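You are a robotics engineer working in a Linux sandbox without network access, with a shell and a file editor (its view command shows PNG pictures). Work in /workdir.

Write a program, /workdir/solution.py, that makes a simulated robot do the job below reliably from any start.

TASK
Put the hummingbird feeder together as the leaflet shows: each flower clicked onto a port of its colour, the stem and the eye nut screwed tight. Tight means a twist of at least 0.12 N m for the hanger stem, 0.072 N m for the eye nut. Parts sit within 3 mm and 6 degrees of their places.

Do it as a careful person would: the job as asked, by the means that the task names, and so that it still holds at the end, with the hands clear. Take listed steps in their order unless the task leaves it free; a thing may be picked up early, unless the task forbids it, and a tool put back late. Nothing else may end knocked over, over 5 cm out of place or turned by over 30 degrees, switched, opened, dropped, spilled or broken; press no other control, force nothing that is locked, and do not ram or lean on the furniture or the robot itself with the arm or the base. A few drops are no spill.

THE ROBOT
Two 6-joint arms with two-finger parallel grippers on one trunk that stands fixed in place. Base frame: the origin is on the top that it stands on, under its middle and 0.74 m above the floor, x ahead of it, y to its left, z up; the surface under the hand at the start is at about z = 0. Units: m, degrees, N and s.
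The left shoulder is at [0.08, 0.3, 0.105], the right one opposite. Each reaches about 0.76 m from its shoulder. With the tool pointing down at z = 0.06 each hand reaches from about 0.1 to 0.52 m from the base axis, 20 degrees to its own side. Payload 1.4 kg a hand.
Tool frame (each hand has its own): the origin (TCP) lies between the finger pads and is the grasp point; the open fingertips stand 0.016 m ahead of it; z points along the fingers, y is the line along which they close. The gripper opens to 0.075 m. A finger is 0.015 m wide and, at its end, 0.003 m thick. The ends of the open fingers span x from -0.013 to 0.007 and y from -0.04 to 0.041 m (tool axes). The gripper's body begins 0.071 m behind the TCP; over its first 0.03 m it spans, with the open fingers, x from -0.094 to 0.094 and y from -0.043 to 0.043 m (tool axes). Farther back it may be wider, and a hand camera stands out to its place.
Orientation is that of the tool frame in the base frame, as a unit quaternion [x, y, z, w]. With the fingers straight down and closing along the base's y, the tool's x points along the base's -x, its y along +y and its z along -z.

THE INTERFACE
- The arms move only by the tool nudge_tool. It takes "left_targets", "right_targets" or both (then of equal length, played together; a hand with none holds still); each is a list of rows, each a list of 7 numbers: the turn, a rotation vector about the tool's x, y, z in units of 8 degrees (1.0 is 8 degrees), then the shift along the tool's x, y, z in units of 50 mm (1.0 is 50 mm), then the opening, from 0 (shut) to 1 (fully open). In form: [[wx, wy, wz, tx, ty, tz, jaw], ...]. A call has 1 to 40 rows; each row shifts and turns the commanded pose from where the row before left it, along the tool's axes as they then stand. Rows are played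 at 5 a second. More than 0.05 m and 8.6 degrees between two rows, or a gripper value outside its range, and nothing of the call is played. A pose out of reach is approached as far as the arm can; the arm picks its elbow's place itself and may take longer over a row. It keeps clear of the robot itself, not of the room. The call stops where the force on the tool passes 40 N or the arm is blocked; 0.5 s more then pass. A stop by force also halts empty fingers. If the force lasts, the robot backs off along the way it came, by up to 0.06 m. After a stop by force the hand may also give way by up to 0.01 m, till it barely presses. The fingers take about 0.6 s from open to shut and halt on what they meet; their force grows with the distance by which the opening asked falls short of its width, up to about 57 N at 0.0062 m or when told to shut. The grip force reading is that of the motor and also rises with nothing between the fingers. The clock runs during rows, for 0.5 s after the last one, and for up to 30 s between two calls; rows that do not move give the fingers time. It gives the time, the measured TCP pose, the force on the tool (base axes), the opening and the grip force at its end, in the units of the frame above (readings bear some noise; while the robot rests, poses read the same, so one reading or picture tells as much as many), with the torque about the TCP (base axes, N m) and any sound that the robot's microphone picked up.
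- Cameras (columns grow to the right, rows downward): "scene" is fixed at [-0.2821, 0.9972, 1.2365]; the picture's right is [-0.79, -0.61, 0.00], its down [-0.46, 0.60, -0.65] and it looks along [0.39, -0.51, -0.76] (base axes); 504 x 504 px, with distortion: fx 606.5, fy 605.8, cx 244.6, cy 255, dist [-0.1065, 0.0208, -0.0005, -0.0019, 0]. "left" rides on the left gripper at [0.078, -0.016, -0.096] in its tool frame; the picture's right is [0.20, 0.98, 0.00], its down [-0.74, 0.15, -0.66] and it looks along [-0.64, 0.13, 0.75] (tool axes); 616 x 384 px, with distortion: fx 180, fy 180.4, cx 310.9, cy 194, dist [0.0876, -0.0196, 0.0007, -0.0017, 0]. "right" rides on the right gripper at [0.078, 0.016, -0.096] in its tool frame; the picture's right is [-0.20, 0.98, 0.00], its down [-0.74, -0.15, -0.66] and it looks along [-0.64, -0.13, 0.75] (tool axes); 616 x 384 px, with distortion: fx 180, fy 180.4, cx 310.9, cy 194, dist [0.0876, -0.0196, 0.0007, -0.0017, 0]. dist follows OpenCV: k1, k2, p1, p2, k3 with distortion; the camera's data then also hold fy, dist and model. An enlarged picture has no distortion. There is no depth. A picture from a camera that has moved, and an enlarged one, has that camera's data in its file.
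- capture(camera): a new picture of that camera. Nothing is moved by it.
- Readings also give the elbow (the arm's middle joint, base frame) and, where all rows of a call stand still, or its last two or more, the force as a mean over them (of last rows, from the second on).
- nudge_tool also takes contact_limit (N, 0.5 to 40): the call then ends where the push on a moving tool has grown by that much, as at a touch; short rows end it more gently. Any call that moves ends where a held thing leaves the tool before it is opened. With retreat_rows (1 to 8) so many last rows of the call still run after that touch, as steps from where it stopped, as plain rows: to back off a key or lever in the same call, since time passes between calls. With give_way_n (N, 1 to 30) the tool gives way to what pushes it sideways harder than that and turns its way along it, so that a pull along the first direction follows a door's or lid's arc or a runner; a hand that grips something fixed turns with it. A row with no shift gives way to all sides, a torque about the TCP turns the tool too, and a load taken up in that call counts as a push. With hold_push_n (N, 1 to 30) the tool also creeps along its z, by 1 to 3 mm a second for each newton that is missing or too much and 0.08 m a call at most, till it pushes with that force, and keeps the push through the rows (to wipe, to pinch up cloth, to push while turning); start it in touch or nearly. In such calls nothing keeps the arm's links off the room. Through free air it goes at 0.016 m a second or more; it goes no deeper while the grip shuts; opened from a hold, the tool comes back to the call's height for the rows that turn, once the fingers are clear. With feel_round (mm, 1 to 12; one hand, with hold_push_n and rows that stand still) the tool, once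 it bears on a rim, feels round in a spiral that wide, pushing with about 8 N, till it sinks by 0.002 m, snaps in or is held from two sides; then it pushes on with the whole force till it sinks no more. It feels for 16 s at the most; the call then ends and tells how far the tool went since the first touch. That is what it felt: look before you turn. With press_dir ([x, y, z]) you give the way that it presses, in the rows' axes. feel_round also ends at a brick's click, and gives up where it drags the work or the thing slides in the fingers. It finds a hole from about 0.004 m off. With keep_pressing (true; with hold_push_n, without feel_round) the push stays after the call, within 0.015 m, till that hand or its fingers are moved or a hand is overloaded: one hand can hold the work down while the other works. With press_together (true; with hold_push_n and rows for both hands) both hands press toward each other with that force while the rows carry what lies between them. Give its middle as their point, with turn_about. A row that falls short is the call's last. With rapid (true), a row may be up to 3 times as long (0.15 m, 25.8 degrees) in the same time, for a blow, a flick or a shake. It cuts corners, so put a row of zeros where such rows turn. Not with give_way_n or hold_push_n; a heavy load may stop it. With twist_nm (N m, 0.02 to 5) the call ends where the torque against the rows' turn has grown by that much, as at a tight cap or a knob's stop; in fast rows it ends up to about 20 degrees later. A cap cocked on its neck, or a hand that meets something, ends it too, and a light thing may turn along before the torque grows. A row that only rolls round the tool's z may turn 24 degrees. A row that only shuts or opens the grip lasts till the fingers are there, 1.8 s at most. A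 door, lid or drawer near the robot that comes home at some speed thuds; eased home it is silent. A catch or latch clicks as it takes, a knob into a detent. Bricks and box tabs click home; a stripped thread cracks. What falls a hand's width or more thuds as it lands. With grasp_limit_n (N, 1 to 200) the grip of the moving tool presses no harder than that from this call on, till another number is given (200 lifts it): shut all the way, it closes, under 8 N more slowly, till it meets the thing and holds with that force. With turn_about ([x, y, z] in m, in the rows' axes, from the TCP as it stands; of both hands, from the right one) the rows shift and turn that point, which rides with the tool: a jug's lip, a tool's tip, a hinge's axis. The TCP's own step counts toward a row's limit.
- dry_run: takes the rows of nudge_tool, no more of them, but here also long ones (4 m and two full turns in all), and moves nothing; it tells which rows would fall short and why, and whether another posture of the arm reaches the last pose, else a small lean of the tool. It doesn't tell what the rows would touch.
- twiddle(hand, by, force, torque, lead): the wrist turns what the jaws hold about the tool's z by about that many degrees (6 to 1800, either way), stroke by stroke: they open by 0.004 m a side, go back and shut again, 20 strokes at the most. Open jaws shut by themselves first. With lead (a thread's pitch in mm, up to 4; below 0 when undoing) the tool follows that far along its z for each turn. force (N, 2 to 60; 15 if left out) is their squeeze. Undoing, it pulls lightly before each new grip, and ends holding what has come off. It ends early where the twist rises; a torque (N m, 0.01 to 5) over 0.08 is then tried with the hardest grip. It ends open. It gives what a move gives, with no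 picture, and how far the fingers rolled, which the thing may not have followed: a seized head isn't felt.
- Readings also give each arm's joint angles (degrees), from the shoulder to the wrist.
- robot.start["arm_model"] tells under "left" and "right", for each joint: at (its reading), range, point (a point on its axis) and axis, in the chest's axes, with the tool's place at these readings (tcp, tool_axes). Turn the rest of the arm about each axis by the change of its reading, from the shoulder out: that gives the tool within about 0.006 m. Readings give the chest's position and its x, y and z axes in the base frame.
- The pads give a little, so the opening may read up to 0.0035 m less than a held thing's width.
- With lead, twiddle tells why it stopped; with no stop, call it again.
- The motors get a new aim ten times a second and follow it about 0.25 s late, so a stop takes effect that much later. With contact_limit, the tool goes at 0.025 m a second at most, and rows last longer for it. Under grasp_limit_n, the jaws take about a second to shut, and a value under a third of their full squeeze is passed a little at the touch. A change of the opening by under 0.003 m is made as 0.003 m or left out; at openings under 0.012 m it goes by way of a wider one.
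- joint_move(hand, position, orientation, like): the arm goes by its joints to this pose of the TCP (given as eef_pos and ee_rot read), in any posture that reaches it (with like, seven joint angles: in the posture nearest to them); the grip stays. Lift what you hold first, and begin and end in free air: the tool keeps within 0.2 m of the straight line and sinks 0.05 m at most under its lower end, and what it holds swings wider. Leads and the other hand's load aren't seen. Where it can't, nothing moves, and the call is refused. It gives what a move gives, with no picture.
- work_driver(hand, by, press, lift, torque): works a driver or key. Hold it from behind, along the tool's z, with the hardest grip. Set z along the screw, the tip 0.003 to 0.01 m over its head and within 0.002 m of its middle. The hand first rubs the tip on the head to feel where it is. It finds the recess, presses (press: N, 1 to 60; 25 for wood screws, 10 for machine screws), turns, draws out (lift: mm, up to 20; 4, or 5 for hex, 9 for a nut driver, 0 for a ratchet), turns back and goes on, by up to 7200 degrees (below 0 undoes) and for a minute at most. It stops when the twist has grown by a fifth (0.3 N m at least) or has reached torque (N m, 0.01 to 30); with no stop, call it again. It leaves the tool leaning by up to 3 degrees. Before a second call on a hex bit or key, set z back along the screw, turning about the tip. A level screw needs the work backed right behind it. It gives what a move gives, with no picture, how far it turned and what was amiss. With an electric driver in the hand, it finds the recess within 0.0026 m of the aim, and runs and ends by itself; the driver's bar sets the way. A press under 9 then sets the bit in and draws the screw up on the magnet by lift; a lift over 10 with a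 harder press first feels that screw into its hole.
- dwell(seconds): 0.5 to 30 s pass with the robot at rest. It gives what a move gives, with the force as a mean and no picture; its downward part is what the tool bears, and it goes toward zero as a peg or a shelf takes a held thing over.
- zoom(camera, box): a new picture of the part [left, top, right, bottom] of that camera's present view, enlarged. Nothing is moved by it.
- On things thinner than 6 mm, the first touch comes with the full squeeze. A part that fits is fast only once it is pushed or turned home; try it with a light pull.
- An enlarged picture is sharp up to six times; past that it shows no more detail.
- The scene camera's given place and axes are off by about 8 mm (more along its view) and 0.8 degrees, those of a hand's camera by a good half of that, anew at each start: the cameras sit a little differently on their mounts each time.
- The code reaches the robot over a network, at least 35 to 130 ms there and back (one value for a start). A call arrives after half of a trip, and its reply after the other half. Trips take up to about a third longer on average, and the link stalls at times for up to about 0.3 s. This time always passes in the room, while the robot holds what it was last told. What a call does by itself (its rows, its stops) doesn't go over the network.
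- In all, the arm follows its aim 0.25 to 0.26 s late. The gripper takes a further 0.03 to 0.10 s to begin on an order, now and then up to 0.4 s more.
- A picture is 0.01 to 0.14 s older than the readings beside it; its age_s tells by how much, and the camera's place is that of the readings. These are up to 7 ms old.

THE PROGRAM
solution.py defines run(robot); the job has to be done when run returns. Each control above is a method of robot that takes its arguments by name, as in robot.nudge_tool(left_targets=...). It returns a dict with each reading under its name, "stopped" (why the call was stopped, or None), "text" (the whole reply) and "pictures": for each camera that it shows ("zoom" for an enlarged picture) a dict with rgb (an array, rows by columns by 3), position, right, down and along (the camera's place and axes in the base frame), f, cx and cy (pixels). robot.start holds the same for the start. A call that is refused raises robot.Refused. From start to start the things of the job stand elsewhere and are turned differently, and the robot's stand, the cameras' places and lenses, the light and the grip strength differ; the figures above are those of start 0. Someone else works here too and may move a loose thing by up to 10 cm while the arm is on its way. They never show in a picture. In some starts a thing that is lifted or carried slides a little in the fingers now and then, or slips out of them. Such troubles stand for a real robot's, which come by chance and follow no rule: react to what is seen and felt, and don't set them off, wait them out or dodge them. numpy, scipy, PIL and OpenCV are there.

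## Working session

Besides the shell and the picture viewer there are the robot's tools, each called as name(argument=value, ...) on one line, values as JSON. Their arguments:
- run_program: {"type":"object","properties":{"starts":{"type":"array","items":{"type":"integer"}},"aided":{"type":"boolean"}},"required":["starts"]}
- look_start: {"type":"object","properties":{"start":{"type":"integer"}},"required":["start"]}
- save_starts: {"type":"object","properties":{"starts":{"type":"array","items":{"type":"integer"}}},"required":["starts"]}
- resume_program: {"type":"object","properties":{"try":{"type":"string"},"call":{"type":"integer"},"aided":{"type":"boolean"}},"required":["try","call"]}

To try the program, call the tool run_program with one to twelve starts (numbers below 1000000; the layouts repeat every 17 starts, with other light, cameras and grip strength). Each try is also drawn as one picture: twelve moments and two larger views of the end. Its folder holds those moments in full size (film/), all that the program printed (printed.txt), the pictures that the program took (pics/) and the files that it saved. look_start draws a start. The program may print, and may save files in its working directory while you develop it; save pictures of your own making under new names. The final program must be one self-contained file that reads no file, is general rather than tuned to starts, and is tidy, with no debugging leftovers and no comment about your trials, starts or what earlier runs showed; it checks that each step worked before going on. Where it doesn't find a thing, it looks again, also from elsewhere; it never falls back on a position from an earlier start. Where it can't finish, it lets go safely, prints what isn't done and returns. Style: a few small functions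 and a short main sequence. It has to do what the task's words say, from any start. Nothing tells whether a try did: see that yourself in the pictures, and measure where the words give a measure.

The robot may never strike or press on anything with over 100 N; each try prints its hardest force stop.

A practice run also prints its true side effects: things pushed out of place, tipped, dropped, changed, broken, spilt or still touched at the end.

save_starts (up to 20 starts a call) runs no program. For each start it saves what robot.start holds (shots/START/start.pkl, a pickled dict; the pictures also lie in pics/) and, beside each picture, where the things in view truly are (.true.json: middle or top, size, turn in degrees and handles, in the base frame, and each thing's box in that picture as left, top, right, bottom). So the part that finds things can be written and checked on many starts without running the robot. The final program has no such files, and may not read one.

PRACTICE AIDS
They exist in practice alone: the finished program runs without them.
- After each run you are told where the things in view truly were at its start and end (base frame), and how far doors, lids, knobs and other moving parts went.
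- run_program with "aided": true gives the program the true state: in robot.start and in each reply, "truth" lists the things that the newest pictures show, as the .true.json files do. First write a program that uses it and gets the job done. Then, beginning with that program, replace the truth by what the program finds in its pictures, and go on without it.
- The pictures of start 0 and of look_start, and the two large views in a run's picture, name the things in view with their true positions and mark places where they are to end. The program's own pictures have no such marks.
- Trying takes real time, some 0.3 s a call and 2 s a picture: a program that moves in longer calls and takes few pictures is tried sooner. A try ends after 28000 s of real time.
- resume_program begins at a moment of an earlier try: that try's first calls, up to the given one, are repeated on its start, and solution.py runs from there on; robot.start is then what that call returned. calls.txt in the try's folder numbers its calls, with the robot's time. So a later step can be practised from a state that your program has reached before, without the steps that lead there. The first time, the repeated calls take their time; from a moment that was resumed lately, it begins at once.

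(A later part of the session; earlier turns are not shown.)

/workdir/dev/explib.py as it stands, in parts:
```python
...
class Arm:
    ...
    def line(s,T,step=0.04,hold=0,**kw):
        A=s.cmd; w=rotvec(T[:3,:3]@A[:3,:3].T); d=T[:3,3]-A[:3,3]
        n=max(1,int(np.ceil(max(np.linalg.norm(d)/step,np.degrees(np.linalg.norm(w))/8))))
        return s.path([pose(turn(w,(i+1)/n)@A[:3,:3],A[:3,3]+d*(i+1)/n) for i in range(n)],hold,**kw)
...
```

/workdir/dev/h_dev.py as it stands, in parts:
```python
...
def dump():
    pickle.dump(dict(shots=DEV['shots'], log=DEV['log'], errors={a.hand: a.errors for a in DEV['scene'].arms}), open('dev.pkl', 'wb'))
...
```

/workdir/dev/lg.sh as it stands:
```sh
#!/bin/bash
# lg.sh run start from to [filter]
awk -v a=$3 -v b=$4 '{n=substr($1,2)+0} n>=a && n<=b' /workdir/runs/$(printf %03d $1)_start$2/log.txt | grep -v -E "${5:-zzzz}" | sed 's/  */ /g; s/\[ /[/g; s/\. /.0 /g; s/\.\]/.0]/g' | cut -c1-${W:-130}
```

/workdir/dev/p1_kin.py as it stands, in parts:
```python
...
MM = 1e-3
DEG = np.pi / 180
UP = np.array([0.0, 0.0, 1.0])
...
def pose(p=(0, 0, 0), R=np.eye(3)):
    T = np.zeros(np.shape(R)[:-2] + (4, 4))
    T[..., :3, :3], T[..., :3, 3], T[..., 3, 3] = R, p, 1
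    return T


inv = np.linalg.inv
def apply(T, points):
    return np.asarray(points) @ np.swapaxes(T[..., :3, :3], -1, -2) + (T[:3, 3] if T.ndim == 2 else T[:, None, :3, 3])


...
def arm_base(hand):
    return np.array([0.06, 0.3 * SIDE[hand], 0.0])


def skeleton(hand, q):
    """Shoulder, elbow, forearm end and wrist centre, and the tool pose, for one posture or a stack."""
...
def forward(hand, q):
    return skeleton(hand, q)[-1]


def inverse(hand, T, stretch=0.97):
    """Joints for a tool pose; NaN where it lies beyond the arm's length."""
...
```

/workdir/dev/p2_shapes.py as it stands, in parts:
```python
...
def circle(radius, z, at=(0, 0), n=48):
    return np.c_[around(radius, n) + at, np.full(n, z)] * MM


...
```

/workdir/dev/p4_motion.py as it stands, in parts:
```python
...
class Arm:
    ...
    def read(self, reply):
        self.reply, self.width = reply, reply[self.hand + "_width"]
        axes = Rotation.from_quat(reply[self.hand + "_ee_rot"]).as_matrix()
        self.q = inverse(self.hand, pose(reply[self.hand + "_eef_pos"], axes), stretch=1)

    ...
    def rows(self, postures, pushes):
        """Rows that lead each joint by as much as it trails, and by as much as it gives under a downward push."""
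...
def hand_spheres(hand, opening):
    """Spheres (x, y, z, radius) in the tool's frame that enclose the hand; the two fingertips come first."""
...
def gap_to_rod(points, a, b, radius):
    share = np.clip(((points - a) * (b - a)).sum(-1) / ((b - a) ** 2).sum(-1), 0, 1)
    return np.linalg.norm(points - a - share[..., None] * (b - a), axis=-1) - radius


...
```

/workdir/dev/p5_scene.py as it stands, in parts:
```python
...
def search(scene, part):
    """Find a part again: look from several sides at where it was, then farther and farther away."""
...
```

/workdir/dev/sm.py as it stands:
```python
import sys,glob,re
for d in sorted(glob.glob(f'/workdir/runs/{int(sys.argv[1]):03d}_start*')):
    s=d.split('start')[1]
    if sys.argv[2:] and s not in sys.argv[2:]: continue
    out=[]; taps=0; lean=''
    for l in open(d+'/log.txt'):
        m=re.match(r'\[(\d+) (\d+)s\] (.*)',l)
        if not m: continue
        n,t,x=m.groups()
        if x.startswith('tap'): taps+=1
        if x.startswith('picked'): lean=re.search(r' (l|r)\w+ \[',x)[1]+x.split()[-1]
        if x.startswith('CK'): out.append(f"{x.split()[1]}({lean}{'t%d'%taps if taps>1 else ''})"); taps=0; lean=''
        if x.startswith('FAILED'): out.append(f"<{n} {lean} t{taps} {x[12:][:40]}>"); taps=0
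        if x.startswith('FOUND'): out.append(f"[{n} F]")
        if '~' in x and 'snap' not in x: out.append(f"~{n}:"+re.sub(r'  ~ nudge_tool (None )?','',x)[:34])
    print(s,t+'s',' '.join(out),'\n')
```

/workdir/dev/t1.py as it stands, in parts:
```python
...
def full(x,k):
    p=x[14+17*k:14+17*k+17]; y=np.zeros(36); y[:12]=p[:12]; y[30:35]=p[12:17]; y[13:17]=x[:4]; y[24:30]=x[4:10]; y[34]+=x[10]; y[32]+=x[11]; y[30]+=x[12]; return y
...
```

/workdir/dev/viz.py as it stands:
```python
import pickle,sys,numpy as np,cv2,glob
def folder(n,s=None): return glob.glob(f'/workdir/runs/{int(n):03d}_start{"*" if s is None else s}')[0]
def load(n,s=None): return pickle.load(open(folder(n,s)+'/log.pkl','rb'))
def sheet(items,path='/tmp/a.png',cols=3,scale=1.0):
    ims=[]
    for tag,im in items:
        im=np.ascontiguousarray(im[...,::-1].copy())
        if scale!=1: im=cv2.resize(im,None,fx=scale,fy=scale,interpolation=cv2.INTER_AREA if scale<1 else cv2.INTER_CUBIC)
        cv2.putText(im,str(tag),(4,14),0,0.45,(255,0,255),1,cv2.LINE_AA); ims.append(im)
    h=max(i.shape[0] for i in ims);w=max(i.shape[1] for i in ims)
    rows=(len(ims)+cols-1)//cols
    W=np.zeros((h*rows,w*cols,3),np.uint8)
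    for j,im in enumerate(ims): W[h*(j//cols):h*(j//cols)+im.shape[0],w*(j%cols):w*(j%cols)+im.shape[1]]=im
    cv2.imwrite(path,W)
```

```bash
cd /workdir/dev; cat > t38.py <<'E'
from dv import *
import collections
O=pickle.load(open('/workdir/runs/024_start0/dry.pkl','rb'))
print(collections.Counter(re.sub(r'[\d.]+','#',t)[:230] for *_,t in O).most_common(6))
bad=np.array(['every row' not in t for *_,t in O]); Q=np.array([o[0] for o in O]); gap=np.array([o[2] for o in O]); W=np.array([o[1] for o in O])
T=forward('right',Q); r=np.linalg.norm(T[:,:2,3]-arm_base('right')[:2],axis=1)
for a in np.arange(-12,30,4): k=(gap>a*MM)&(gap<=(a+4)*MM); print(a,k.sum(),bad[k].sum())
for i in np.argsort(-gap*bad)[:16]: print(np.round(Q[i]/DEG),W[i],'%.0f'%(gap[i]*1e3),np.round(T[i,:3,3]*1e3),re.findall(r'row (\d+): ([^;]*); short by ([\d.]+)',O[i][3])[-1:])
E
python3 t38.py
```

```text
[('every row is in reach', 504), ("right hand would fall short: row # (row #: the arm would meet the robot's body; short by # m and # degrees; no clear posture reaches the last pose from here)", 113), ("right hand would fall short: row #, # (row #: the arm would meet the robot's body; short by # m and # degrees; no clear posture reaches the last pose from here)", 62), ("right hand would fall short: row # (row #: the arm would meet the robot's body; short by # m and # degrees; no clear posture reaches the last pose from here; it does with the tool turned by [-#, #, #] degrees about the base axes)", 55), ("right hand would fall short: row # (row #: the arm would meet the robot's body; short by # m and # degrees; no clear posture reaches the last pose from here; it does with the tool turned by [-#, #, -#] degrees about the base axes)", 46), ("right hand would fall short: row #, #, #, #, #, #, # (row #: the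 arm would meet the robot's body; short by # m and # degrees; another posture of the arm reaches the last pose)", 41)]
-12 80 70
-8 97 87
-4 94 80
0 95 70
4 105 76
8 84 43
12 75 40
16 94 45
20 159 45
24 157 33
28 68 15
[  93.  -16.   42.  -25.   -7. -100.] 0.075 30 [  28. -106.   59.] [('5', "the arm would meet the robot's body", '0.059')]
[-125.  -20.   48.  -20.    4.  -28.] 0.075 30 [  26. -405.   61.] [('10', "the arm would meet the robot's body", '0.004')]
[124. -27.  57. -32.   3.  51.] 0.075 29 [  12. -181.   27.] [('4', "the arm would meet the robot's body", '0.043')]
[ 87. -14.  41. -23.  11. -73.] 0.04 29 [  -6. -123.   76.] [('6', "the arm would meet the robot's body", '0.015')]
[103. -25.  52. -21.  23. 104.] 0.075 29 [   3. -168.   44.] [('5', "the arm would meet the robot's body", '0.042')]
[ 99. -19.  49. -22.  -7.  42.] 0.075 29 [  92. -181.   56.] [('5', "the arm would meet the robot's body", '0.024')]
[128. -25.  50. -27.   2.  46.] 0.04 29 [  -2. -179.   53.] [('4', "the arm would meet the robot's body", '0.055')]
[-89. -30.  49. -20.   4.  90.] 0.075 29 [  33. -441.   65.] [('10', "the arm would meet the robot's body", '0.009')]
[-97. -23.  48. -22.   3. -38.] 0.075 29 [  81. -417.   61.] [('10', "the arm would meet the robot's body", '0.021')]
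[ 97. -13.  38. -27. -34. -86.] 0.04 29 [ 89. -80.  78.] [('5', "the arm would meet the robot's body", '0.084')]
[-116.  -25.   52.  -26.    2.  -53.] 0.04 29 [  41. -428.   48.] [('10', "the arm would meet the robot's body", '0.024')]
[-48. -13.  55. -34. -15.  62.] 0.075 29 [  89. -453.   24.] [('10', "the arm would meet the robot's body", '0.005')]
[120. -14.  36. -28.  12.  62.] 0.04 28 [ -45. -113.   79.] [('4', "the arm would meet the robot's body", '0.029')]
[ 81. -22.  56. -33.   1. -70.] 0.075 28 [  39. -153.   25.] [('10', "the arm would meet the robot's body", '0.021')]
[101. -14.  50. -34. -16.  81.] 0.075 28 [ 111. -111.   44.] [('5', "the arm would meet the robot's body", '0.02')]
[ 81. -26.  57. -31.   0. -61.] 0.04 28 [  41. -172.   27.] [('9', "the arm would meet the robot's body", '0.004')]
```

```bash
cd /workdir/dev; cat > t39.py <<'E'
from dv import *
O=pickle.load(open('/workdir/runs/024_start0/dry.pkl','rb'))
q0=inverse('right',pose([0.3976, -0.2949, 0.1222],Rotation.from_quat([0.004, 1.0, 0.006, -0.01]).as_matrix()),1)
Q=[];B=[];W=[]
for q,w,gap,t in O:
    mid=np.array([q[0],0,10*DEG,-12*DEG,0,q[5]]); P=[*np.linspace(q0,mid,6)[1:],*np.linspace(mid,q,6)[1:]]
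    m=re.search(r'short: row ([\d, ]+)',t); rows=[int(v) for v in re.findall(r'\d+',m[1])] if m else []
    if m and 'body' not in t: continue
    f=rows[0] if rows else 11
    for k in (f-1,f):
        if 1<=k<=10: Q.append(P[k-1]); B.append(k==f); W.append(w)
Q,B,W=map(np.array,(Q,B,W)); pickle.dump((Q,B,W),open('guard.pkl','wb'))
sh,el,kn,wr,T=skeleton('right',Q); base=arm_base('right')
import matplotlib; matplotlib.use('Agg'); import matplotlib.pyplot as pl
f,ax=pl.subplots(2,3,figsize=(16,10)); c=np.where(B,'r','g'); own=Q[:,0]<55*DEG
rad=lambda P:np.linalg.norm(P[:,:2]-base[:2],axis=1)*1e3
ax[0,0].scatter(rad(wr)[own],wr[own,2]*1e3,c=c[own],s=8); ax[0,0].set_title('wrist r,z'); ax[0,0].set_xlim(50,200)
ax[0,1].scatter(rad(wr)[own],Q[own,5]/DEG,c=c[own],s=8); ax[0,1].set_title('wrist r, roll'); ax[0,1].set_xlim(50,200)
cam=apply(T,[[.08,.016,-.096]])[:,0]; ax[0,2].scatter(rad(cam)[own],cam[own,2]*1e3,c=c[own],s=8); ax[0,2].set_title('cam r,z'); ax[0,2].set_xlim(0,150)
k=~own&(wr[:,2]>.3); ax[1,0].scatter(wr[k,0]*1e3,wr[k,1]*1e3,c=c[k],s=8); ax[1,0].set_title('high wrist xy')
k=~own&(wr[:,2]<=.3); ax[1,1].scatter(wr[k,0]*1e3,wr[k,1]*1e3,c=c[k],s=8); ax[1,1].set_title('low wrist xy')
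ax[1,2].scatter(Q[own,2]/DEG,Q[own,3]/DEG,c=c[own],s=8); ax[1,2].set_title('q2,q3')
pl.tight_layout(); pl.savefig('/tmp/a.png',dpi=85)
E
python3 t39.py
```

```text
Traceback (most recent call last):
  File "/workdir/dev/t39.py", line 14, in <module>
    import matplotlib; matplotlib.use('Agg'); import matplotlib.pyplot as pl
    ^^^^^^^^^^^^^^^^^
ModuleNotFoundError: No module named 'matplotlib'
```

View /tmp/a.png

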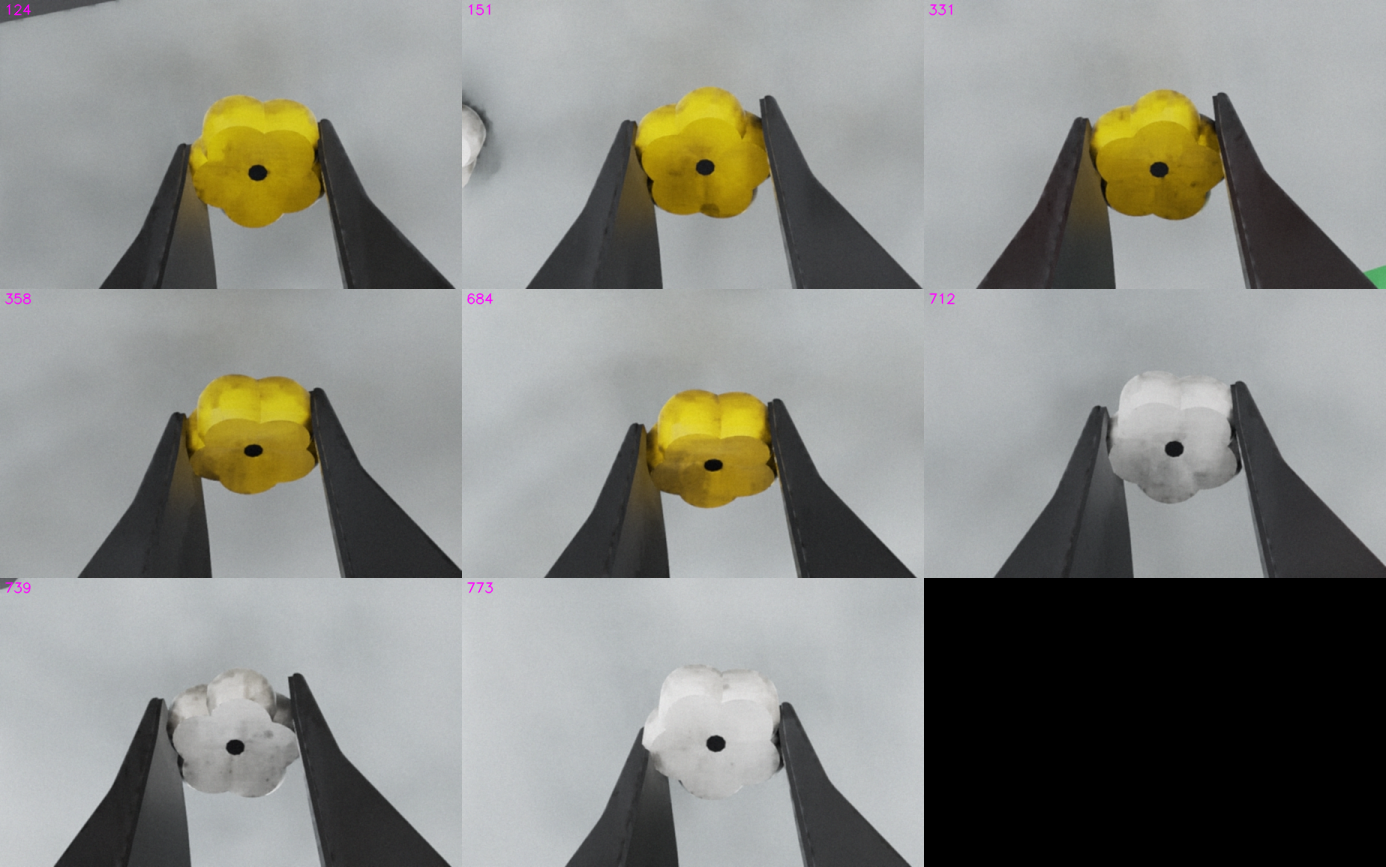

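```bash
cd /workdir/dev; cat >> viz.py <<'E'
def scatter(x,y,bad,title,xl=None,yl=None,S=440):
    im=np.full((S,S,3),255,np.uint8); xl=xl or (x.min(),x.max()); yl=yl or (y.min(),y.max())
    u=lambda a,b:(int(30+(a-xl[0])/(xl[1]-xl[0])*(S-40)),int(S-20-(b-yl[0])/(yl[1]-yl[0])*(S-40)))
    for t in np.linspace(0,1,6):
        a,b=xl[0]+t*(xl[1]-xl[0]),yl[0]+t*(yl[1]-yl[0]); cv2.line(im,u(a,yl[0]),u(a,yl[1]),(220,)*3); cv2.line(im,u(xl[0],b),u(xl[1],b),(220,)*3)
        cv2.putText(im,'%.0f'%a,(u(a,b)[0]-12,S-5),0,.35,(0,0,0)); cv2.putText(im,'%.0f'%b,(0,u(a,b)[1]),0,.35,(0,0,0))
    for a,b,c in zip(x,y,bad): cv2.circle(im,u(a,b),2,(255,0,0) if c else (0,160,0),-1)
    return title,im
E
python3 - <<'E'
s=open('t39.py').read(); s=s[:s.index('import matplotlib')]+'''
own=Q[:,0]<55*DEG; rad=lambda P:np.linalg.norm(P[:,:2]-base[:2],axis=1)*1e3; cam=apply(T,[[.08,.016,-.096]])[:,0]; k=~own&(wr[:,2]>.3); j=~own&~k
sheet([scatter(rad(wr)[own],wr[own,2]*1e3,B[own],'wrist r,z',(80,230)),scatter(rad(wr)[own],Q[own,5]/DEG,B[own],'wrist r, roll',(80,230)),
scatter(rad(cam)[own],cam[own,2]*1e3,B[own],'cam r,z',(0,150)),scatter(wr[k,0]*1e3,wr[k,1]*1e3,B[k],'high wrist'),scatter(wr[j,0]*1e3,wr[j,1]*1e3,B[j],'low wrist'),scatter(Q[own,2]/DEG,Q[own,3]/DEG,B[own],'q2 q3')])
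'''
open('t39.py','w').write(s)
E
python3 t39.py
```

```text
(no output)
```

View /tmp/a.png

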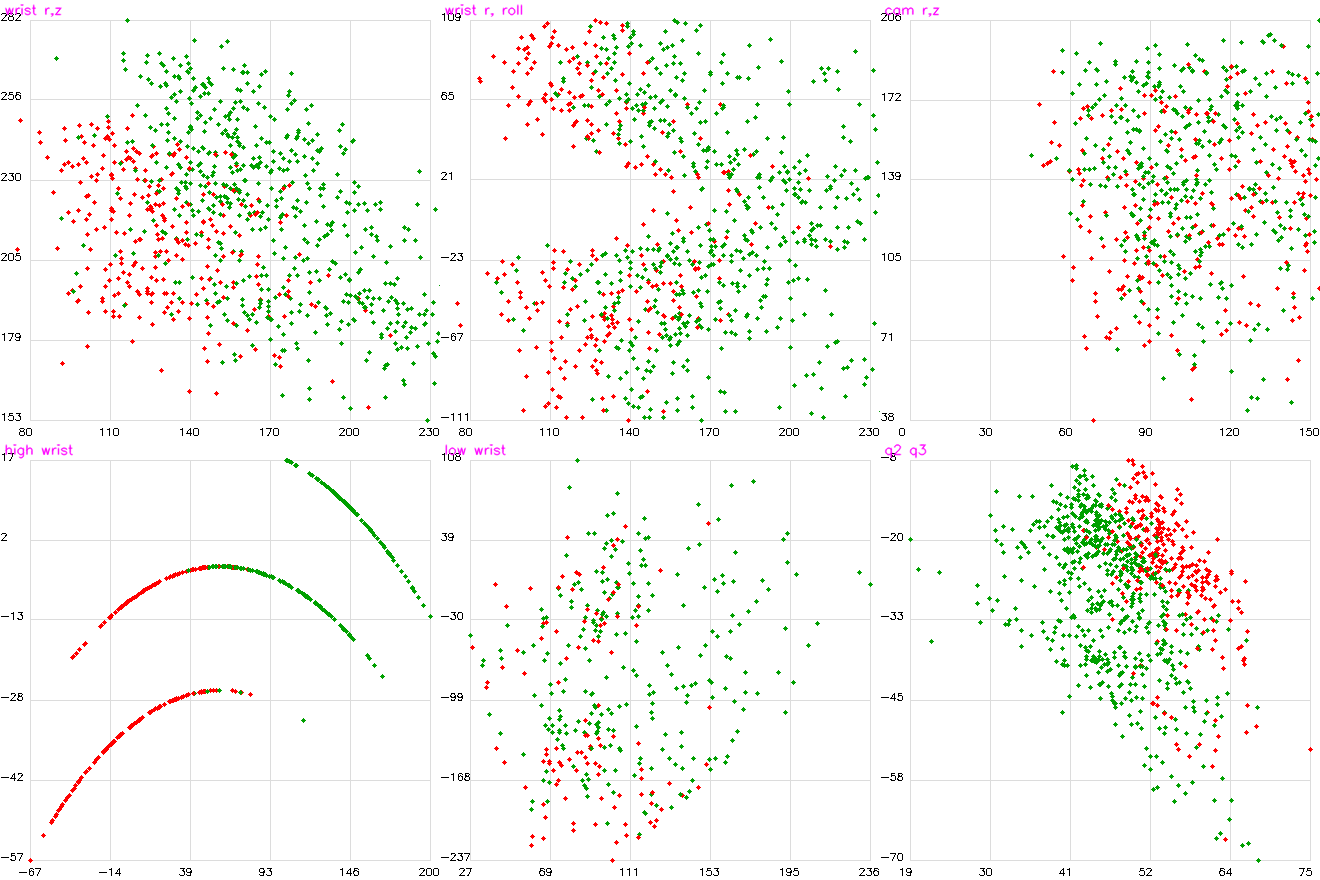

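```bash
cd /workdir/dev; cat > t40.py <<'E'
from dv import *
from scipy.optimize import minimize
Q,B,W=pickle.load(open('guard.pkl','rb')); own=Q[:,0]<55*DEG; Q,B,W=Q[own],B[own],W[own]
sh,el,kn,wr,T=skeleton('right',Q); base=arm_base('right')
def gap(x,n):
    S=x[:4*n].reshape(n,4)*MM; P=apply(T,S[:,:3])
    g1=gap_to_rod(P,sh[:,None],el[:,None],0)-S[:,3]
    g2=gap_to_rod(P,base,base+UP*.07,x[-1]*MM)-S[:,3]
    return np.minimum(g1,g2).min(1),g1,g2
def loss(x,n,s): return np.logaddexp(0,np.where(B,1,-1)*gap(x,n)[0]/s).mean()
rng=np.random.default_rng(0)
for n in (1,2,3,4):
    best=None
    for t in range(6):
        x=np.r_[(np.array([[-44,0,-120,100],[-44,0,-60,90],[0,0,-30,60],[78,16,-100,50]])[:n]+rng.normal(size=(n,4))*15).ravel(),0]
        for s in (.008,.002): r=minimize(loss,x,(n,s),method='L-BFGS-B',options=dict(eps=1e-3,maxiter=150)); x=r.x
        if best is None or r.fun<best.fun: best=r
    g,g1,g2=gap(best.x,n); print(n,round(best.fun,3),'err',((g<0)!=B).sum(),len(B),np.round(best.x),'worst bad %.0f good %.0f'%(g[B].max()*1e3,g[~B].min()*1e3),(g1[B]<0).sum(0),(g2[B]<0).sum(0))
E
python3 t40.py
```

```text
1 0.773 err 121 912 [ -31.    1. -142.  147.    0.] worst bad 31 good -46 [220] [21]
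2 0.607 err 115 912 [  -6.   20. -151.  128.  -18.  -35.  -72.   88.    0.] worst bad 38 good -34 [133 120] [ 7 16]
3 0.275 err 72 912 [  78.   20. -126.   67.  -18.   41.  -76.   82.  -10.  -47.  -68.   76.   14.] worst bad 29 good -12 [ 38  98 117] [ 7 35 51]
4 0.275 err 72 912 [ -68.   14. -150.   94.  -10.  -47.  -68.   76.  -18.   41.  -76.   82.   78.   20. -126.   67.   12.] worst bad 29 good -12 [  0 117  98  38] [ 0 48 33  7]
```

```bash
cd /workdir/dev; cat > t41.py <<'E'
from dv import *
from scipy.optimize import minimize
Q,B,W=pickle.load(open('guard.pkl','rb')); own=Q[:,0]<55*DEG; Q,B,W=Q[own],B[own],W[own]
sh,el,kn,wr,T=skeleton('right',Q); base=arm_base('right'); Ti=inv(T)
def local(P): return np.einsum('nij,nkj->nki',Ti[:,:3,:3],P)+Ti[:,None,:3,3]
t=np.linspace(0,1,30)[None,:,None]; U=local(sh[:,None]+(el-sh)[:,None]*t)*1e3; C=local(np.broadcast_to(base+UP*t*.1,(len(Q),30,3)))*1e3
def box(P,lo,hi): return np.linalg.norm(np.maximum(np.maximum(lo-P,P-hi),0),axis=-1)
def gap(x):
    g=[]
    for P,r in ((U,x[0]),(C,x[1])):
        g+=[box(P,x[2:5],x[5:8]).min(1)-r, np.linalg.norm(P-x[8:11],axis=-1).min(1)-r-x[11], gap_to_rod(P,np.array([x[13],0,-70]),np.array([0,0,10]),0).min(1)-r-x[12]]
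    return np.min(g,0),np.array(g)
def loss(x,s): return np.logaddexp(0,np.where(B,1,-1)*gap(x)[0]/s).mean()
x=np.array([60,60,-90,-43,-101,10,43,-71,78,16,-110,10,10,-10.])
for s in (8,3,1.5):
    r=minimize(loss,x,(s,),method='L-BFGS-B',options=dict(eps=1e-3,maxiter=150)); x=r.x
    g,G=gap(x); print(round(r.fun,3),'err',((g<0)!=B).sum(),len(B),np.round(x),'worst bad %.0f good %.0f'%(g[B].max(),g[~B].min()),(G[:,B]<0).sum(1))
for i in np.argsort(-g*B)[:10]: print(np.round(Q[i]/DEG),W[i],np.round(G[:,i]),np.round(T[i,:3,3]*1e3))
for i in np.argsort(g*~B)[:10]: print(np.round(Q[i]/DEG),W[i],np.round(G[:,i]),np.round(T[i,:3,3]*1e3))
E
python3 t41.py
```

```text
0.231 err 83 912 [  77.   60.  -90.  -46.  -73.  -10.   42.  -76.   70.   19. -128.   -9.  -20.  -16.] worst bad 34 good -13 [214  27   0   3   0   0]
0.218 err 77 912 [  71.   60.  -90.  -52.  -67.   -6.   47.  -72.   75.   20. -127.   -2.  -20.  -16.] worst bad 30 good -9 [212  39   0  16   0   0]
0.323 err 77 912 [  69.   60.  -90.  -53.  -68.   -5.   48.  -69.   76.   20. -128.   -0.  -20.  -16.] worst bad 30 good -9 [212  38   0  30   0   0]
[-78.  -1.  43. -25.   5. -16.] 0.075 [52. 30. 82. 80. 80. 86.] [ 112. -418.   35.]
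[-48. -13.  55. -34. -15.  62.] 0.075 [ 22.  70.  91.  48.  99. 116.] [  89. -453.   24.]
[-100.  -19.   48.  -26.    4.  -56.] 0.04 [ 18. 100.  87.  47. 130. 111.] [  82. -449.   55.]
[-97. -14.  48. -29.  -4.  34.] 0.075 [27. 16. 81. 56. 57. 95.] [   8. -426.   38.]
[-50.  -3.  43. -19. -11.  26.] 0.075 [29. 13. 68. 58. 80. 80.] [  92. -418.   54.]
[-106.   -8.   47.  -19.    5.  -14.] 0.04 [21. 13. 44. 49. 70. 50.] [  60. -393.   50.]
[-52. -19.  56. -34.  -4.  62.] 0.04 [ 12.  59.  81.  39.  83. 104.] [ 102. -438.   20.]
[-78. -27.  51. -28.   4.  47.] 0.075 [11. 28. 71. 41. 57. 96.] [  70. -435.   53.]
[-111.  -15.   50.  -28.   11.  -53.] 0.04 [ 11.  93.  84.  40. 124. 105.] [  76. -444.   41.]
[-99. -25.  58. -33.   1.  85.] 0.04 [ 11.  89.  79.  38. 112. 107.] [  -4. -435.   19.]
[  1. -27.  56. -28.   3. -70.] 0.04 [ -9. 100.  65.  19. 123.  93.] [ 182. -248.   35.]
[ 18. -38.  63. -34.  -7. -36.] 0.075 [-8. 18. 41. 16. 35. 69.] [ 160. -262.   18.]
[ -9. -19.  55. -25.  18. -58.] 0.04 [ -8.  94.  66.  19. 125.  92.] [ 175. -231.   47.]
[ -66.  -32.   49.  -12.  -33. -100.] 0.075 [ -7.  92.  60.  22. 119.  88.] [  58. -430.   79.]
[ 44. -29.  58. -28.  -2.  75.] 0.075 [-6. 71. 62. 22. 94. 90.] [ 181. -250.   32.]
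[-54.  -5.  43. -16.  -7.  15.] 0.075 [29. -6. 47. 58. 70. 58.] [  92. -396.   59.]
[ 40. -25.  52. -25.   3. -39.] 0.075 [-5. 52. 54. 24. 81. 73.] [ 119. -203.   47.]
[ 18. -34.  66. -68.   2.   2.] 0.04 [ 92.  -4. 119. 120.  20. 148.] [ 264. -230.   24.]
[ 26. -49.  66. -36. -30. -56.] 0.075 [-4. 27. 48. 18. 48. 76.] [ 196. -293.   33.]
[-85. -39.  58. -43.  23.  41.] 0.075 [ 39.  -4.  89.  66.  21. 119.] [ 112. -469.   55.]
```

```bash
cd /workdir/dev; cat > t42.py <<'E'
from dv import *
from scipy.optimize import minimize
Q,B,W=pickle.load(open('guard.pkl','rb'))
sh,el,kn,wr,T=skeleton('right',Q); base=arm_base('right')*1e3
S=np.array([hand_spheres('right',w) for w in (.04,.075)])[np.int32(W>.05)]
P=np.einsum('nij,nkj->nki',T[:,:3,:3],S[:,:,:3])+T[:,None,:3,3]; R=S[:,:,3]*1e3
links=np.stack([el+(kn-el)*s for s in np.linspace(0,1,5)]+[wr],1); P=np.hstack([P,links])*1e3; R=np.c_[R,np.full((len(Q),6),45)]
def box(P,c,h): return np.linalg.norm(np.maximum(abs(P-c)-h,0),axis=-1)
d0=(gap_to_rod(P,sh[:,None]*1e3,el[:,None]*1e3,0)-R)[:,:-6]
def gap(x):
    g=[d0.min(1)-x[0],(gap_to_rod(P,base,base+UP*x[2],x[1])-R).min(1),(box(P,base,np.array([x[3],x[4],x[5]]))-R).min(1)-x[6],
       (gap_to_rod(P,np.array([x[7],0,100]),np.array([x[8],0,560]),x[9])-R).min(1),(gap_to_rod(P,np.zeros(3),UP*x[11],x[10])-R).min(1)]
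    return np.min(g,0),np.array(g)
def loss(x,s): return np.logaddexp(0,np.where(B,1,-1)*gap(x)[0]/s).mean()
x=np.array([62,60,70,40,105,15,25,10,-170,60,70,50.])
for s in (8,3):
    r=minimize(loss,x,(s,),method='L-BFGS-B',options=dict(eps=1e-3,maxiter=100)); x=r.x
    g,G=gap(x); print(round(r.fun,3),'err',((g<0)!=B).sum(),len(B),np.round(x),'worst bad %.0f good %.0f'%(g[B].max(),g[~B].min()),(G[:,B]<0).sum(1))
for k in range(5):
    m=G.argmin(0)==k; print(k,'bad',np.round(np.percentile(g[m&B],(50,90,100))) if (m&B).any() else '','good',np.round(np.percentile(g[m&~B],(0,2,10))))
for i in np.argsort(-g*B)[:10]: print(np.round(Q[i]/DEG),W[i],np.round(G[:,i]),np.round(T[i,:3,3]*1e3))
E
python3 t42.py
```

```text
0.23 err 157 1712 [  -1.   74.   61.   16.   81.   37.   29.   -9. -192.   35.   50.   35.] worst bad 22 good -21 [  0 201 179 223   7]
0.235 err 161 1712 [  -1.   73.   68.   24.   93.   42.   18.    8. -195.   24.   53.   34.] worst bad 18 good -19 [  0 209 175 219   8]
0 bad  good [51. 51. 52.]
1 bad [-11.   4.  18.] good [-19.  -7.   2.]
2 bad [-10.   3.  16.] good [-10.  -4.   2.]
3 bad [-20.   1.  18.] good [-13.  -7.   2.]
4 bad [-3.  6. 11.] good [-7. -6.  4.]
[ 11. -36.  51. -18.  28.  85.] 0.04 [ 60.  18.  48. 214. 214.] [ 176. -237.   72.]
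[ 83.  16.  16. -35.   5.  57.] 0.04 [217. 185. 161.  18.  27.] [124.  16.  37.]
[ 81. -21.  48. -27.   0. -61.] 0.04 [91. 43. 16. 71. 63.] [  46. -144.   54.]
[-21. -33.  52. -20.  -9. -79.] 0.04 [ 58.  13.  51. 188. 266.] [ 184. -330.   60.]
[  9.   1.  47. -27.  -9.  21.] 0.075 [ 41.  13.  43. 273. 248.] [ 175. -324.   21.]
[ 82.   5.  31. -33.  -1.  29.] 0.04 [114.  80.  81.  13.  20.] [114. -77.  37.]
[ 99.   0.  10. -12.   0.  52.] 0.075 [165. 153. 133.  12.  69.] [ 56. -45. 144.]
[ 90.   5.   5. -11.   0.  41.] 0.04 [151. 175. 161.  12.  72.] [ 87. -32. 144.]
[ 79.   6.  27. -34.  -0. -44.] 0.04 [187. 149. 117.  21.  11.] [ 81. -41.  44.]
[ 80. -28.  49. -26.   8.  59.] 0.04 [82. 36. 11. 81. 90.] [ 101. -158.   62.]
```

View /workdir/runs/023_start31/film/11_267s.png

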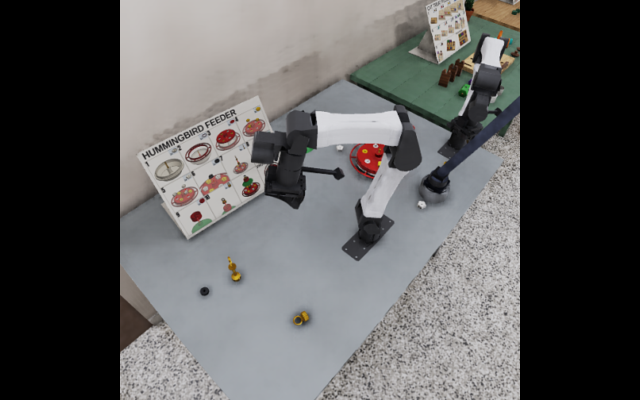

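```bash
cd /workdir/dev; python3 - <<'E'
import pickle,re,collections
O=pickle.load(open('/workdir/runs/024_start0/dry.pkl','rb')); C=collections.Counter()
for q,w,g,t in O:
    m=re.search(r'short: row ([\d, ]+)',t)
    if m: rows=[int(v) for v in re.findall(r'\d+',m[1])]; C[(rows[0]>=9, rows[-1]==10,'no clear' in t,'another posture' in t)]+=1
print(C)
E
python3 sm.py 23 19 21 28 30 | cut -c250-1400; W=140 ./lg.sh 23 19 596 640 'creep|~~'; echo;  W=140 ./lg.sh 23 28 985 1030 'creep|~~'
```

```text
Counter({(True, True, True, False): 370, (False, True, True, False): 143, (False, True, False, True): 84, (False, False, False, True): 7})
, approache <346  t0 white flower was not caught> ~347:stopped in row 3 (right hand): the 8(r9) 9(r24t2) 10(l1) 11(l15) 12() 13(r31) 14(r24) <626 l9 t0 basin is not where it was> <730 l9 t0 basin cannot be found> <828 l9 t0 basin cannot be found> <926 l9 t0 basin cannot be found> 

pped out of the fingers> ~744:right hand out of reach, approache <809 l32 t0 eye nut cannot be found> ~860:right hand out of reach, approache <925 l32 t0 eye nut cannot be found> ~976:right hand out of reach, approache <1041 l32 t0 eye nut cannot be found> 



36 F] 13(r24) 14(r24) <612 l24 t1 of the left arm's reach> ~652:left hand out of reach, approached <652 l24 t1 of the left arm's reach> ~655:stopped in row 1 (left hand): the  <670 l23 t0 basin is not where it was> ~671:stopped in row 24 (left hand): the <671 l23 t0 eye nut slipped out of the fingers> <770 l23 t0 basin cannot be found> 

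[598 781s] held 0.97 width 53.6 [9.7 0.3 28.7] tilt [1.4 -0.2]
[598 781s] look basin True [244.6 14.4 -0.3] tilt [0.3 0.7]
[602 785s] held 0.98 width 53.6 [9.8 0.3 28.6] tilt [1.7 -0.1]
[602 785s] look basin True [245.1 14.0 0.3] tilt [0.2 0.7]
[605 788s] held 0.98 width 53.6 [9.8 0.3 28.6] tilt [0.2 0.4]
[605 788s] look basin True [242.8 14.9 -0.3] tilt [0.2 0.8]
[607 791s] aligned [0.0 0.0] [-0.2 0.4 37.6] tilt [0.1 0.0 ] F [0.3, -1.6, 0.2]
[608 792s] tap [-0.5 0.4 31.7] tilt [-0.2 0.5] F [0.1, -1.3, 2.1]
[609 794s] slid [-0.4 0.2 0.9] tilt [-0.1 -0.5] F [1.9, 2.8, 3.9]
[612 797s] look basin True [242.9 15.0 -1.0 ] tilt [0.2 0.9]
[612 797s] CK 14 mount ant moat real 1985 cpu 41
[613 801s] travel right [-45.0 -10.0 8.0 -10.0 0.0 0.0] lean 12
[614 803s] travel left [47.0 15.0 16.0 -19.0 -2.0 12.0] lean 9
[615 803s] look eye nut True [233.2 482.0 2.4] tilt [-0.4 -0.6]
[617 805s] look eye nut True [232.6 482.8 2.3] tilt [-0.6 -0.3]
[624 813s] held 0.93 width 25.1 [-11.8 0.3 17.2] tilt [29.5 49.1]
[624 813s] picked eye nut left [232.5 482.4] lean 9
[625 818s] travel left [-74.0 -33.0 52.0 -94.0 40.0 9.0] lean 80
[626 818s] held 0.94 width 25.1 [-11.9 0.2 17.3] tilt [0.6 -0.8]
[626 818s] look basin False [242.9 15.0 -1.0 ] tilt [0.2 0.9]
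[626 818s] FAILED: the basin is not where it was
[627 824s] travel left [-1.0 22.0 9.0 -18.0 -0.0 1.0] lean 9
[631 828s] look eye nut True [340.4 303.4 -0.3] tilt [0.2 1.2]
[631 828s] put down
[632 831s] travel left [45.0 -10.0 8.0 -10.0 0.0 0.0] lean 14
[633 834s] travel right [60.0 -28.0 6.0 -26.0 0.0 -0.0] lean 48
[635 836s] travel right [31.0 -13.0 -6.0 -11.0 40.0 48.0] lean 47
[637 839s] travel right [89.0 -13.0 -7.0 -10.0 -39.0 -48.0] lean 48
[639 842s] travel right [65.0 -18.0 1.0 -31.0 0.0 -0.0] lean 48

[986 1282s] aligned [0.0 0.0] [0.5 0.2 37.4] tilt [0.2 -0.1] F [0.2, -0.6, 0.6]
[987 1284s] tap [0.9 -0.2 28.5] tilt [0.3 0.7] F [0.8, 0.7, 1.0]
[988 1286s] slid [2.1 -0.3 1.0 ] tilt [-1.0 -0.6] F [1.7, 4.1, 4.5]
[991 1289s] look basin True [244.9 23.6 1.1] tilt [-0.6 -0.0 ]
[991 1289s] CK 14 mount ant moat real 3125 cpu 48
[992 1294s] travel right [-45.0 -10.0 8.0 -10.0 0.0 0.0] lean 7
[993 1297s] travel left [-17.0 39.0 -23.0 -20.0 6.0 61.0] lean 8
[994 1297s] look eye nut True [458.7 158.1 0.6] tilt [-1.2 -0.8]
[996 1299s] look eye nut True [458.3 157.6 0.7] tilt [-1.0 -0.6]
[1003 1307s] held 0.94 width 25.2 [-5.4 0.3 19.1] tilt [42.8 38.1]
[1003 1307s] picked eye nut left [457.5 156.5] lean 8
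[1004 1310s] travel left [-1.0 8.0 23.0 -39.0 -0.0 1.0] lean 8
[1008 1316s] look eye nut True [338.6 302.4 0.8] tilt [-0.7 1.9]
[1008 1316s] put down
[1009 1318s] travel left [1.0 21.0 6.0 -20.0 -2.0 -2.0] lean 8
[1010 1318s] look eye nut True [335.9 301.7 1.5] tilt [-0.4 2.0 ]
[1012 1320s] look eye nut True [336.0 300.6 1.6] tilt [-0.1 2.0 ]
[1019 1328s] held 0.64 width 24.8 [-7.6 0.5 20.8] tilt [57.1 -4.6]
[1019 1328s] picked eye nut left [335.9 300.6] lean 8
[1020 1333s] travel left [-39.0 -36.0 53.0 -97.0 -33.0 -2.0] lean 81
[1021 1333s] held 0.82 width 24.8 [-7.7 0.4 20.8] tilt [0.2 -1.2]
[1021 1333s] look basin False [244.9 23.6 1.1] tilt [-0.6 -0.0 ]
[1021 1333s] FAILED: the basin is not where it was
[1022 1338s] travel left [0.0 22.0 8.0 -21.0 -1.0 3.0] lean 8
[1026 1344s] look eye nut True [332.4 299.3 1.4] tilt [-0.6 1.4]
[1026 1344s] put down
[1027 1346s] travel left [45.0 -10.0 8.0 -10.0 0.0 0.0] lean 12
[1028 1350s] travel right [61.0 -27.0 4.0 -31.0 -1.0 -1.0] lean 49
[1030 1352s] travel right [33.0 -12.0 -8.0 -17.0 38.0 46.0] lean 46
```

```bash
cd /workdir/dev; W=140 ./lg.sh 23 21 675 700 'creep|~~'; echo;  W=140 ./lg.sh 23 30 520 545 'creep|~~'; echo;  W=140 ./lg.sh 23 30 585 675 '~~'
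```

```text
[676 878s] aligned [0.0 0.0] [0.2 -0.1 36.2] tilt [0.3 0.1] F [-0.5, -1.5, 0.5]
[677 880s] tap [0.1 0.3 31.9] tilt [0.5 0.5] F [0.2, 0.0, 0.5]
[678 882s] slid [-0.5 0.9 1.4] tilt [-0.5 -0.2] F [2.6, 2.9, 3.2]
[681 884s] look basin True [254.5 31.5 -1.0 ] tilt [-0.2 0.1]
[681 884s] CK 14 mount ant moat real 2185 cpu 43
[682 888s] travel right [-45.0 -10.0 8.0 -10.0 0.0 0.0] lean 13
[683 892s] travel left [-99.0 -35.0 55.0 -54.0 12.0 19.0] lean 31
[684 892s] look eye nut True [55.7 102.7 -1.1] tilt [-0.4 0.6]
[686 894s] look eye nut True [55.9 103.4 -0.6] tilt [-1.1 0.7]
[693 902s] held 0.74 width 24.8 [13.6 -0.6 15.6] tilt [-15.2 55.2]
[693 902s] picked eye nut left [53.4 108.6] lean 32
[694 905s] ~ nudge_tool stopped in row 7 (left hand): the held thing left the tool; the commanded pose is now the measured one stopped in ro
[694 905s] FAILED: the eye nut slipped out of the fingers
[695 907s] travel left [-94.0 -26.0 22.0 -17.0 -0.0 -2.0] lean 16
[697 910s] travel left [-84.0 -7.0 7.0 -5.0 -1.0 49.0] lean 1
[699 913s] travel left [-82.0 -18.0 16.0 -9.0 -16.0 -73.0] lean 16

[520 737s] look rain guard True [572.1 -472.8 1.2] tilt [-0.1 0.5]
[522 739s] look rain guard True [571.7 -472.6 3.0 ] tilt [-0.1 0.3]
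[527 744s] held 0.95 width 22.3 [15.2 1.1 34.0 ] tilt [-0.1 0.6]
[527 744s] picked rain guard right [571.7 -472.6] lean 32
[528 750s] travel right [45.0 7.0 -19.0 -21.0 10.0 12.0] lean 32
[529 750s] held 0.97 width 22.3 [14.9 1.2 34.4] tilt [0.0 -1.0]
[529 750s] look basin False [236.3 22.2 1.1] tilt [0.8 -0.3]
[529 750s] FAILED: the basin is not where it was
[530 754s] travel right [-0.0 -17.0 45.0 -60.0 1.0 1.0] lean 31
[534 760s] look rain guard True [341.9 -302.4 0.3] tilt [0.1 0.2]
[534 760s] put down
[535 763s] travel right [60.0 -27.0 5.0 -28.0 2.0 0.0] lean 49
[536 763s] FOUND basin [234.6 24.6 -0.2]
[537 767s] travel right [-1.0 -10.0 35.0 -50.0 1.0 1.0] lean 24
[538 767s] look rain guard True [341.3 -303.0 -0.6] tilt [0.3 0.4]
[540 769s] look rain guard True [341.0 -301.8 -0.3] tilt [0.2 0.2]
[544 773s] held 0.98 width 22.3 [11.9 1.2 34.8] tilt [0.7 0.3]
[544 773s] picked rain guard right [341.0 -301.8] lean 24
[545 777s] travel right [47.0 13.0 -27.0 -12.0 3.0 5.0] lean 24

[585 831s] tap [-0.6 -0.0 31.8] tilt [-0.5 0.4] F [0.4, 0.7, 1.8]
[586 833s] slid [-0.5 -0.4 1.3] tilt [0.4 -0.6] F [1.1, 3.6, 3.5]
[589 836s] look basin True [231.9 22.5 -1.0 ] tilt [0.8 0.1]
[589 836s] CK 14 mount ant moat real 1908 cpu 41
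[590 840s] travel right [-45.0 -10.0 8.0 -10.0 0.0 0.0] lean 11
[591 842s] travel left [-13.0 -23.0 49.0 -49.0 7.0 18.0] lean 24
[592 842s] look eye nut True [265.6 260.5 0.4] tilt [-0.0 -0.5]
[594 844s] look eye nut True [265.7 261.4 0.3] tilt [-0.3 -0.5]
[599 850s] held 0.80 width 25.1 [11.5 -0.2 16.1] tilt [-56.5 -9.8]
[599 850s] picked eye nut left [262.9 260.5] lean 24
[600 855s] travel left [-25.0 9.0 14.0 -11.0 -68.0 74.0] lean 65
[601 855s] held 0.95 width 25.1 [11.6 -0.3 16.3] tilt [0.5 -1.0 ]
[601 855s] look basin True [232.9 20.5 4.6] tilt [0.5 -0.3]
[601 855s] bring left [-25.0 9.0 14.0 -10.0 -66.0 73.0] lean 65 w 25.1
[603 857s] held 0.93 width 25.1 [11.5 -0.2 16.5] tilt [-0.6 -0.7]
[603 857s] look basin True [233.4 19.6 4.5] tilt [0.5 0.1]
[605 860s] creep [-3.2 -1.8 14.6] tilt [0.3 -0.5] F [-4.3, -0.4, -2.5]
[606 860s] held 0.81 width 25.1 [11.4 -0.5 16.6] tilt [-0.4 0.3]
[606 860s] look basin True [235.0 20.5 3.0 ] tilt [0.4 -0.1]
[607 862s] creep [0.2 -0.5 15.9] tilt [-0.5 -0.0 ] F [-5.3, -0.5, -1.2]
[608 863s] creep [-0.1 -0.1 15.4] tilt [-0.2 0.1] F [-4.6, -0.5, -0.8]
[608 863s] aligned [0.0 0.0] [-0.1 -0.1 15.4] tilt [-0.2 0.1] F [-4.6, -0.5, -0.8]
[609 865s] tap [0.3 -0.1 15.1] tilt [0.7 2.7] F [-4.1, 0.0, 3.0]
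[612 868s] held 0.85 width 25.1 [11.4 -0.4 16.7] tilt [-0.2 -2.4]
[612 868s] look basin True [232.9 20.6 4.4] tilt [0.4 -0.2]
[612 868s] FAILED: out of the left arm's reach
[613 874s] travel left [-0.0 -7.0 40.0 -58.0 -1.0 -2.0] lean 24
[614 876s] slid [-13.7 305.2 -171.4] tilt [-51.2 -25.7] F [-1.0, -0.2, 6.7]
[617 880s] look eye nut True [346.6 298.0 0.5] tilt [-0.6 -2.7]
[617 880s] put down
[618 881s] travel left [-2.0 -6.0 36.0 -56.0 2.0 -0.0] lean 25
[619 881s] look eye nut True [345.8 297.9 -0.1] tilt [-0.2 -2.3]
[621 883s] look eye nut True [345.8 298.7 0.3] tilt [-0.8 -2.3]
[627 890s] held 0.59 width 24.5 [13.2 -0.9 16.1] tilt [-57.1 -4.8]
[627 890s] picked eye nut left [342.9 298.2] lean 24
[628 896s] travel left [-25.0 3.0 20.0 -23.0 -68.0 85.0] lean 64
[629 896s] held 0.50 width 24.5 [13.2 -0.6 16.1] tilt [-0.6 -1.9]
[629 896s] look basin True [236.6 18.4 0.4] tilt [0.0 0.2]
[629 896s] bring left [-25.0 3.0 20.0 -22.0 -66.0 84.0] lean 64 w 24.5
[631 898s] held 0.49 width 24.5 [13.3 -0.4 16.1] tilt [-2.4 -1.2]
[631 898s] look basin True [235.6 16.2 -1.2] tilt [-0.3 0.2]
[633 901s] creep [0.6 -6.8 21.1] tilt [-0.3 1.7] F [-0.4, 1.0, 1.6]
[634 901s] held 0.53 width 24.5 [13.0 -0.1 16.2] tilt [2.5 0.2]
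[634 901s] look basin True [235.3 17.7 -0.8] tilt [-0.3 -0.4]
[635 903s] creep [1.2 -6.7 21.3] tilt [0.4 4.1] F [-0.4, 2.9, 4.2]
[636 905s] creep [1.9 -5.5 21.9] tilt [-0.3 6.4] F [-2.4, 3.1, 6.1]
[638 907s] held 0.41 width 24.5 [12.8 -0.1 16.2] tilt [-3.7 -2.5]
[638 907s] look basin True [232.6 18.6 -0.0 ] tilt [0.6 -0.6]
[640 910s] creep [-0.9 -3.6 18.3] tilt [-0.1 0.5] F [-4.4, -1.8, 2.0]
[641 910s] held 0.57 width 24.5 [13.3 -0.0 16.0 ] tilt [0.5 -0.2]
[641 910s] look basin True [235.5 20.1 -0.5] tilt [0.2 -0.7]
[642 912s] creep [-0.9 -2.7 19.3] tilt [-0.4 1.2] F [-5.5, -1.3, 2.3]
[643 913s] creep [-0.6 -0.4 19.0 ] tilt [-1.0 1.8] F [-4.4, -0.5, 5.0]
[643 913s] aligned [0.0 0.0] [-0.6 -0.4 19.0 ] tilt [-1.0 1.8] F [-4.4, -0.5, 5.0]
[644 915s] tap [-0.2 0.9 17.8] tilt [-2.0 4.8] F [-5.6, 1.6, 9.0]
[647 918s] held 0.50 width 24.5 [13.1 0.1 16.1] tilt [-3.7 -0.9]
[647 918s] look basin True [233.0 22.9 2.7] tilt [0.7 -1.2]
[649 922s] creep [-0.1 -3.8 15.5] tilt [0.3 0.8] F [-1.5, 1.0, 4.5]
[650 922s] held 0.45 width 24.5 [13.0 -0.0 16.2] tilt [1.6 -1.3]
[650 922s] look basin True [232.9 22.4 2.2] tilt [0.4 -1.2]
[651 924s] creep [0.7 -4.9 15.9] tilt [-0.4 1.9] F [0.4, 1.5, 6.2]
[652 926s] ~ nudge_tool None left hand out of reach, approached as far as the arm can: row 8 (row 8: joint 4 at its end (1 is at the shoulde
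[652 926s] creep [3.7 -7.4 17.2] tilt [-2.0 3.3] F [-3.1, 6.4, 9.8]
[652 926s] FAILED: out of the left arm's reach
[653 932s] travel left [1.0 -4.0 37.0 -57.0 -4.0 -4.0] lean 25
[654 935s] slid [-185.4 246.2 -173.6] tilt [-26.8 -50.6] F [-0.3, 0.3, 13.0]
[655 936s] ~ nudge_tool stopped in row 1 (left hand): the force on the tool passed its limit at 40 N (the readings are from after the stop);
[657 937s] look eye nut True [356.5 299.7 0.2] tilt [-0.5 -0.5]
[657 937s] put down
[658 939s] travel left [-0.0 -3.0 34.0 -56.0 -1.0 -3.0] lean 25
[659 939s] look eye nut True [355.6 298.8 -0.7] tilt [-0.2 -1.3]
[661 941s] look eye nut True [354.9 299.7 0.4] tilt [-1.2 -0.3]
[668 949s] held 0.59 width 24.5 [14.1 -1.1 16.4] tilt [-57.1 -4.7]
[668 949s] picked eye nut left [352.3 299.3] lean 23
[669 955s] travel left [-25.0 -3.0 25.0 -33.0 -67.0 95.0] lean 64
[670 955s] held 0.38 width 24.5 [15.0 -1.2 15.9] tilt [-3.4 -1.7]
[670 955s] look basin False [232.9 22.4 2.2] tilt [0.4 -1.2]
[670 955s] FAILED: the basin is not where it was
[671 961s] ~ nudge_tool stopped in row 24 (left hand): the held thing left the tool; the commanded pose is now the measured one heard: thud 
[671 961s] FAILED: the eye nut slipped out of the fingers
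[672 964s] travel left [45.0 -10.0 8.0 -10.0 0.0 0.0] lean 13
[673 967s] travel right [60.0 -27.0 5.0 -27.0 2.0 0.0] lean 48
[675 970s] travel right [32.0 -12.0 -8.0 -12.0 41.0 48.0] lean 47
```

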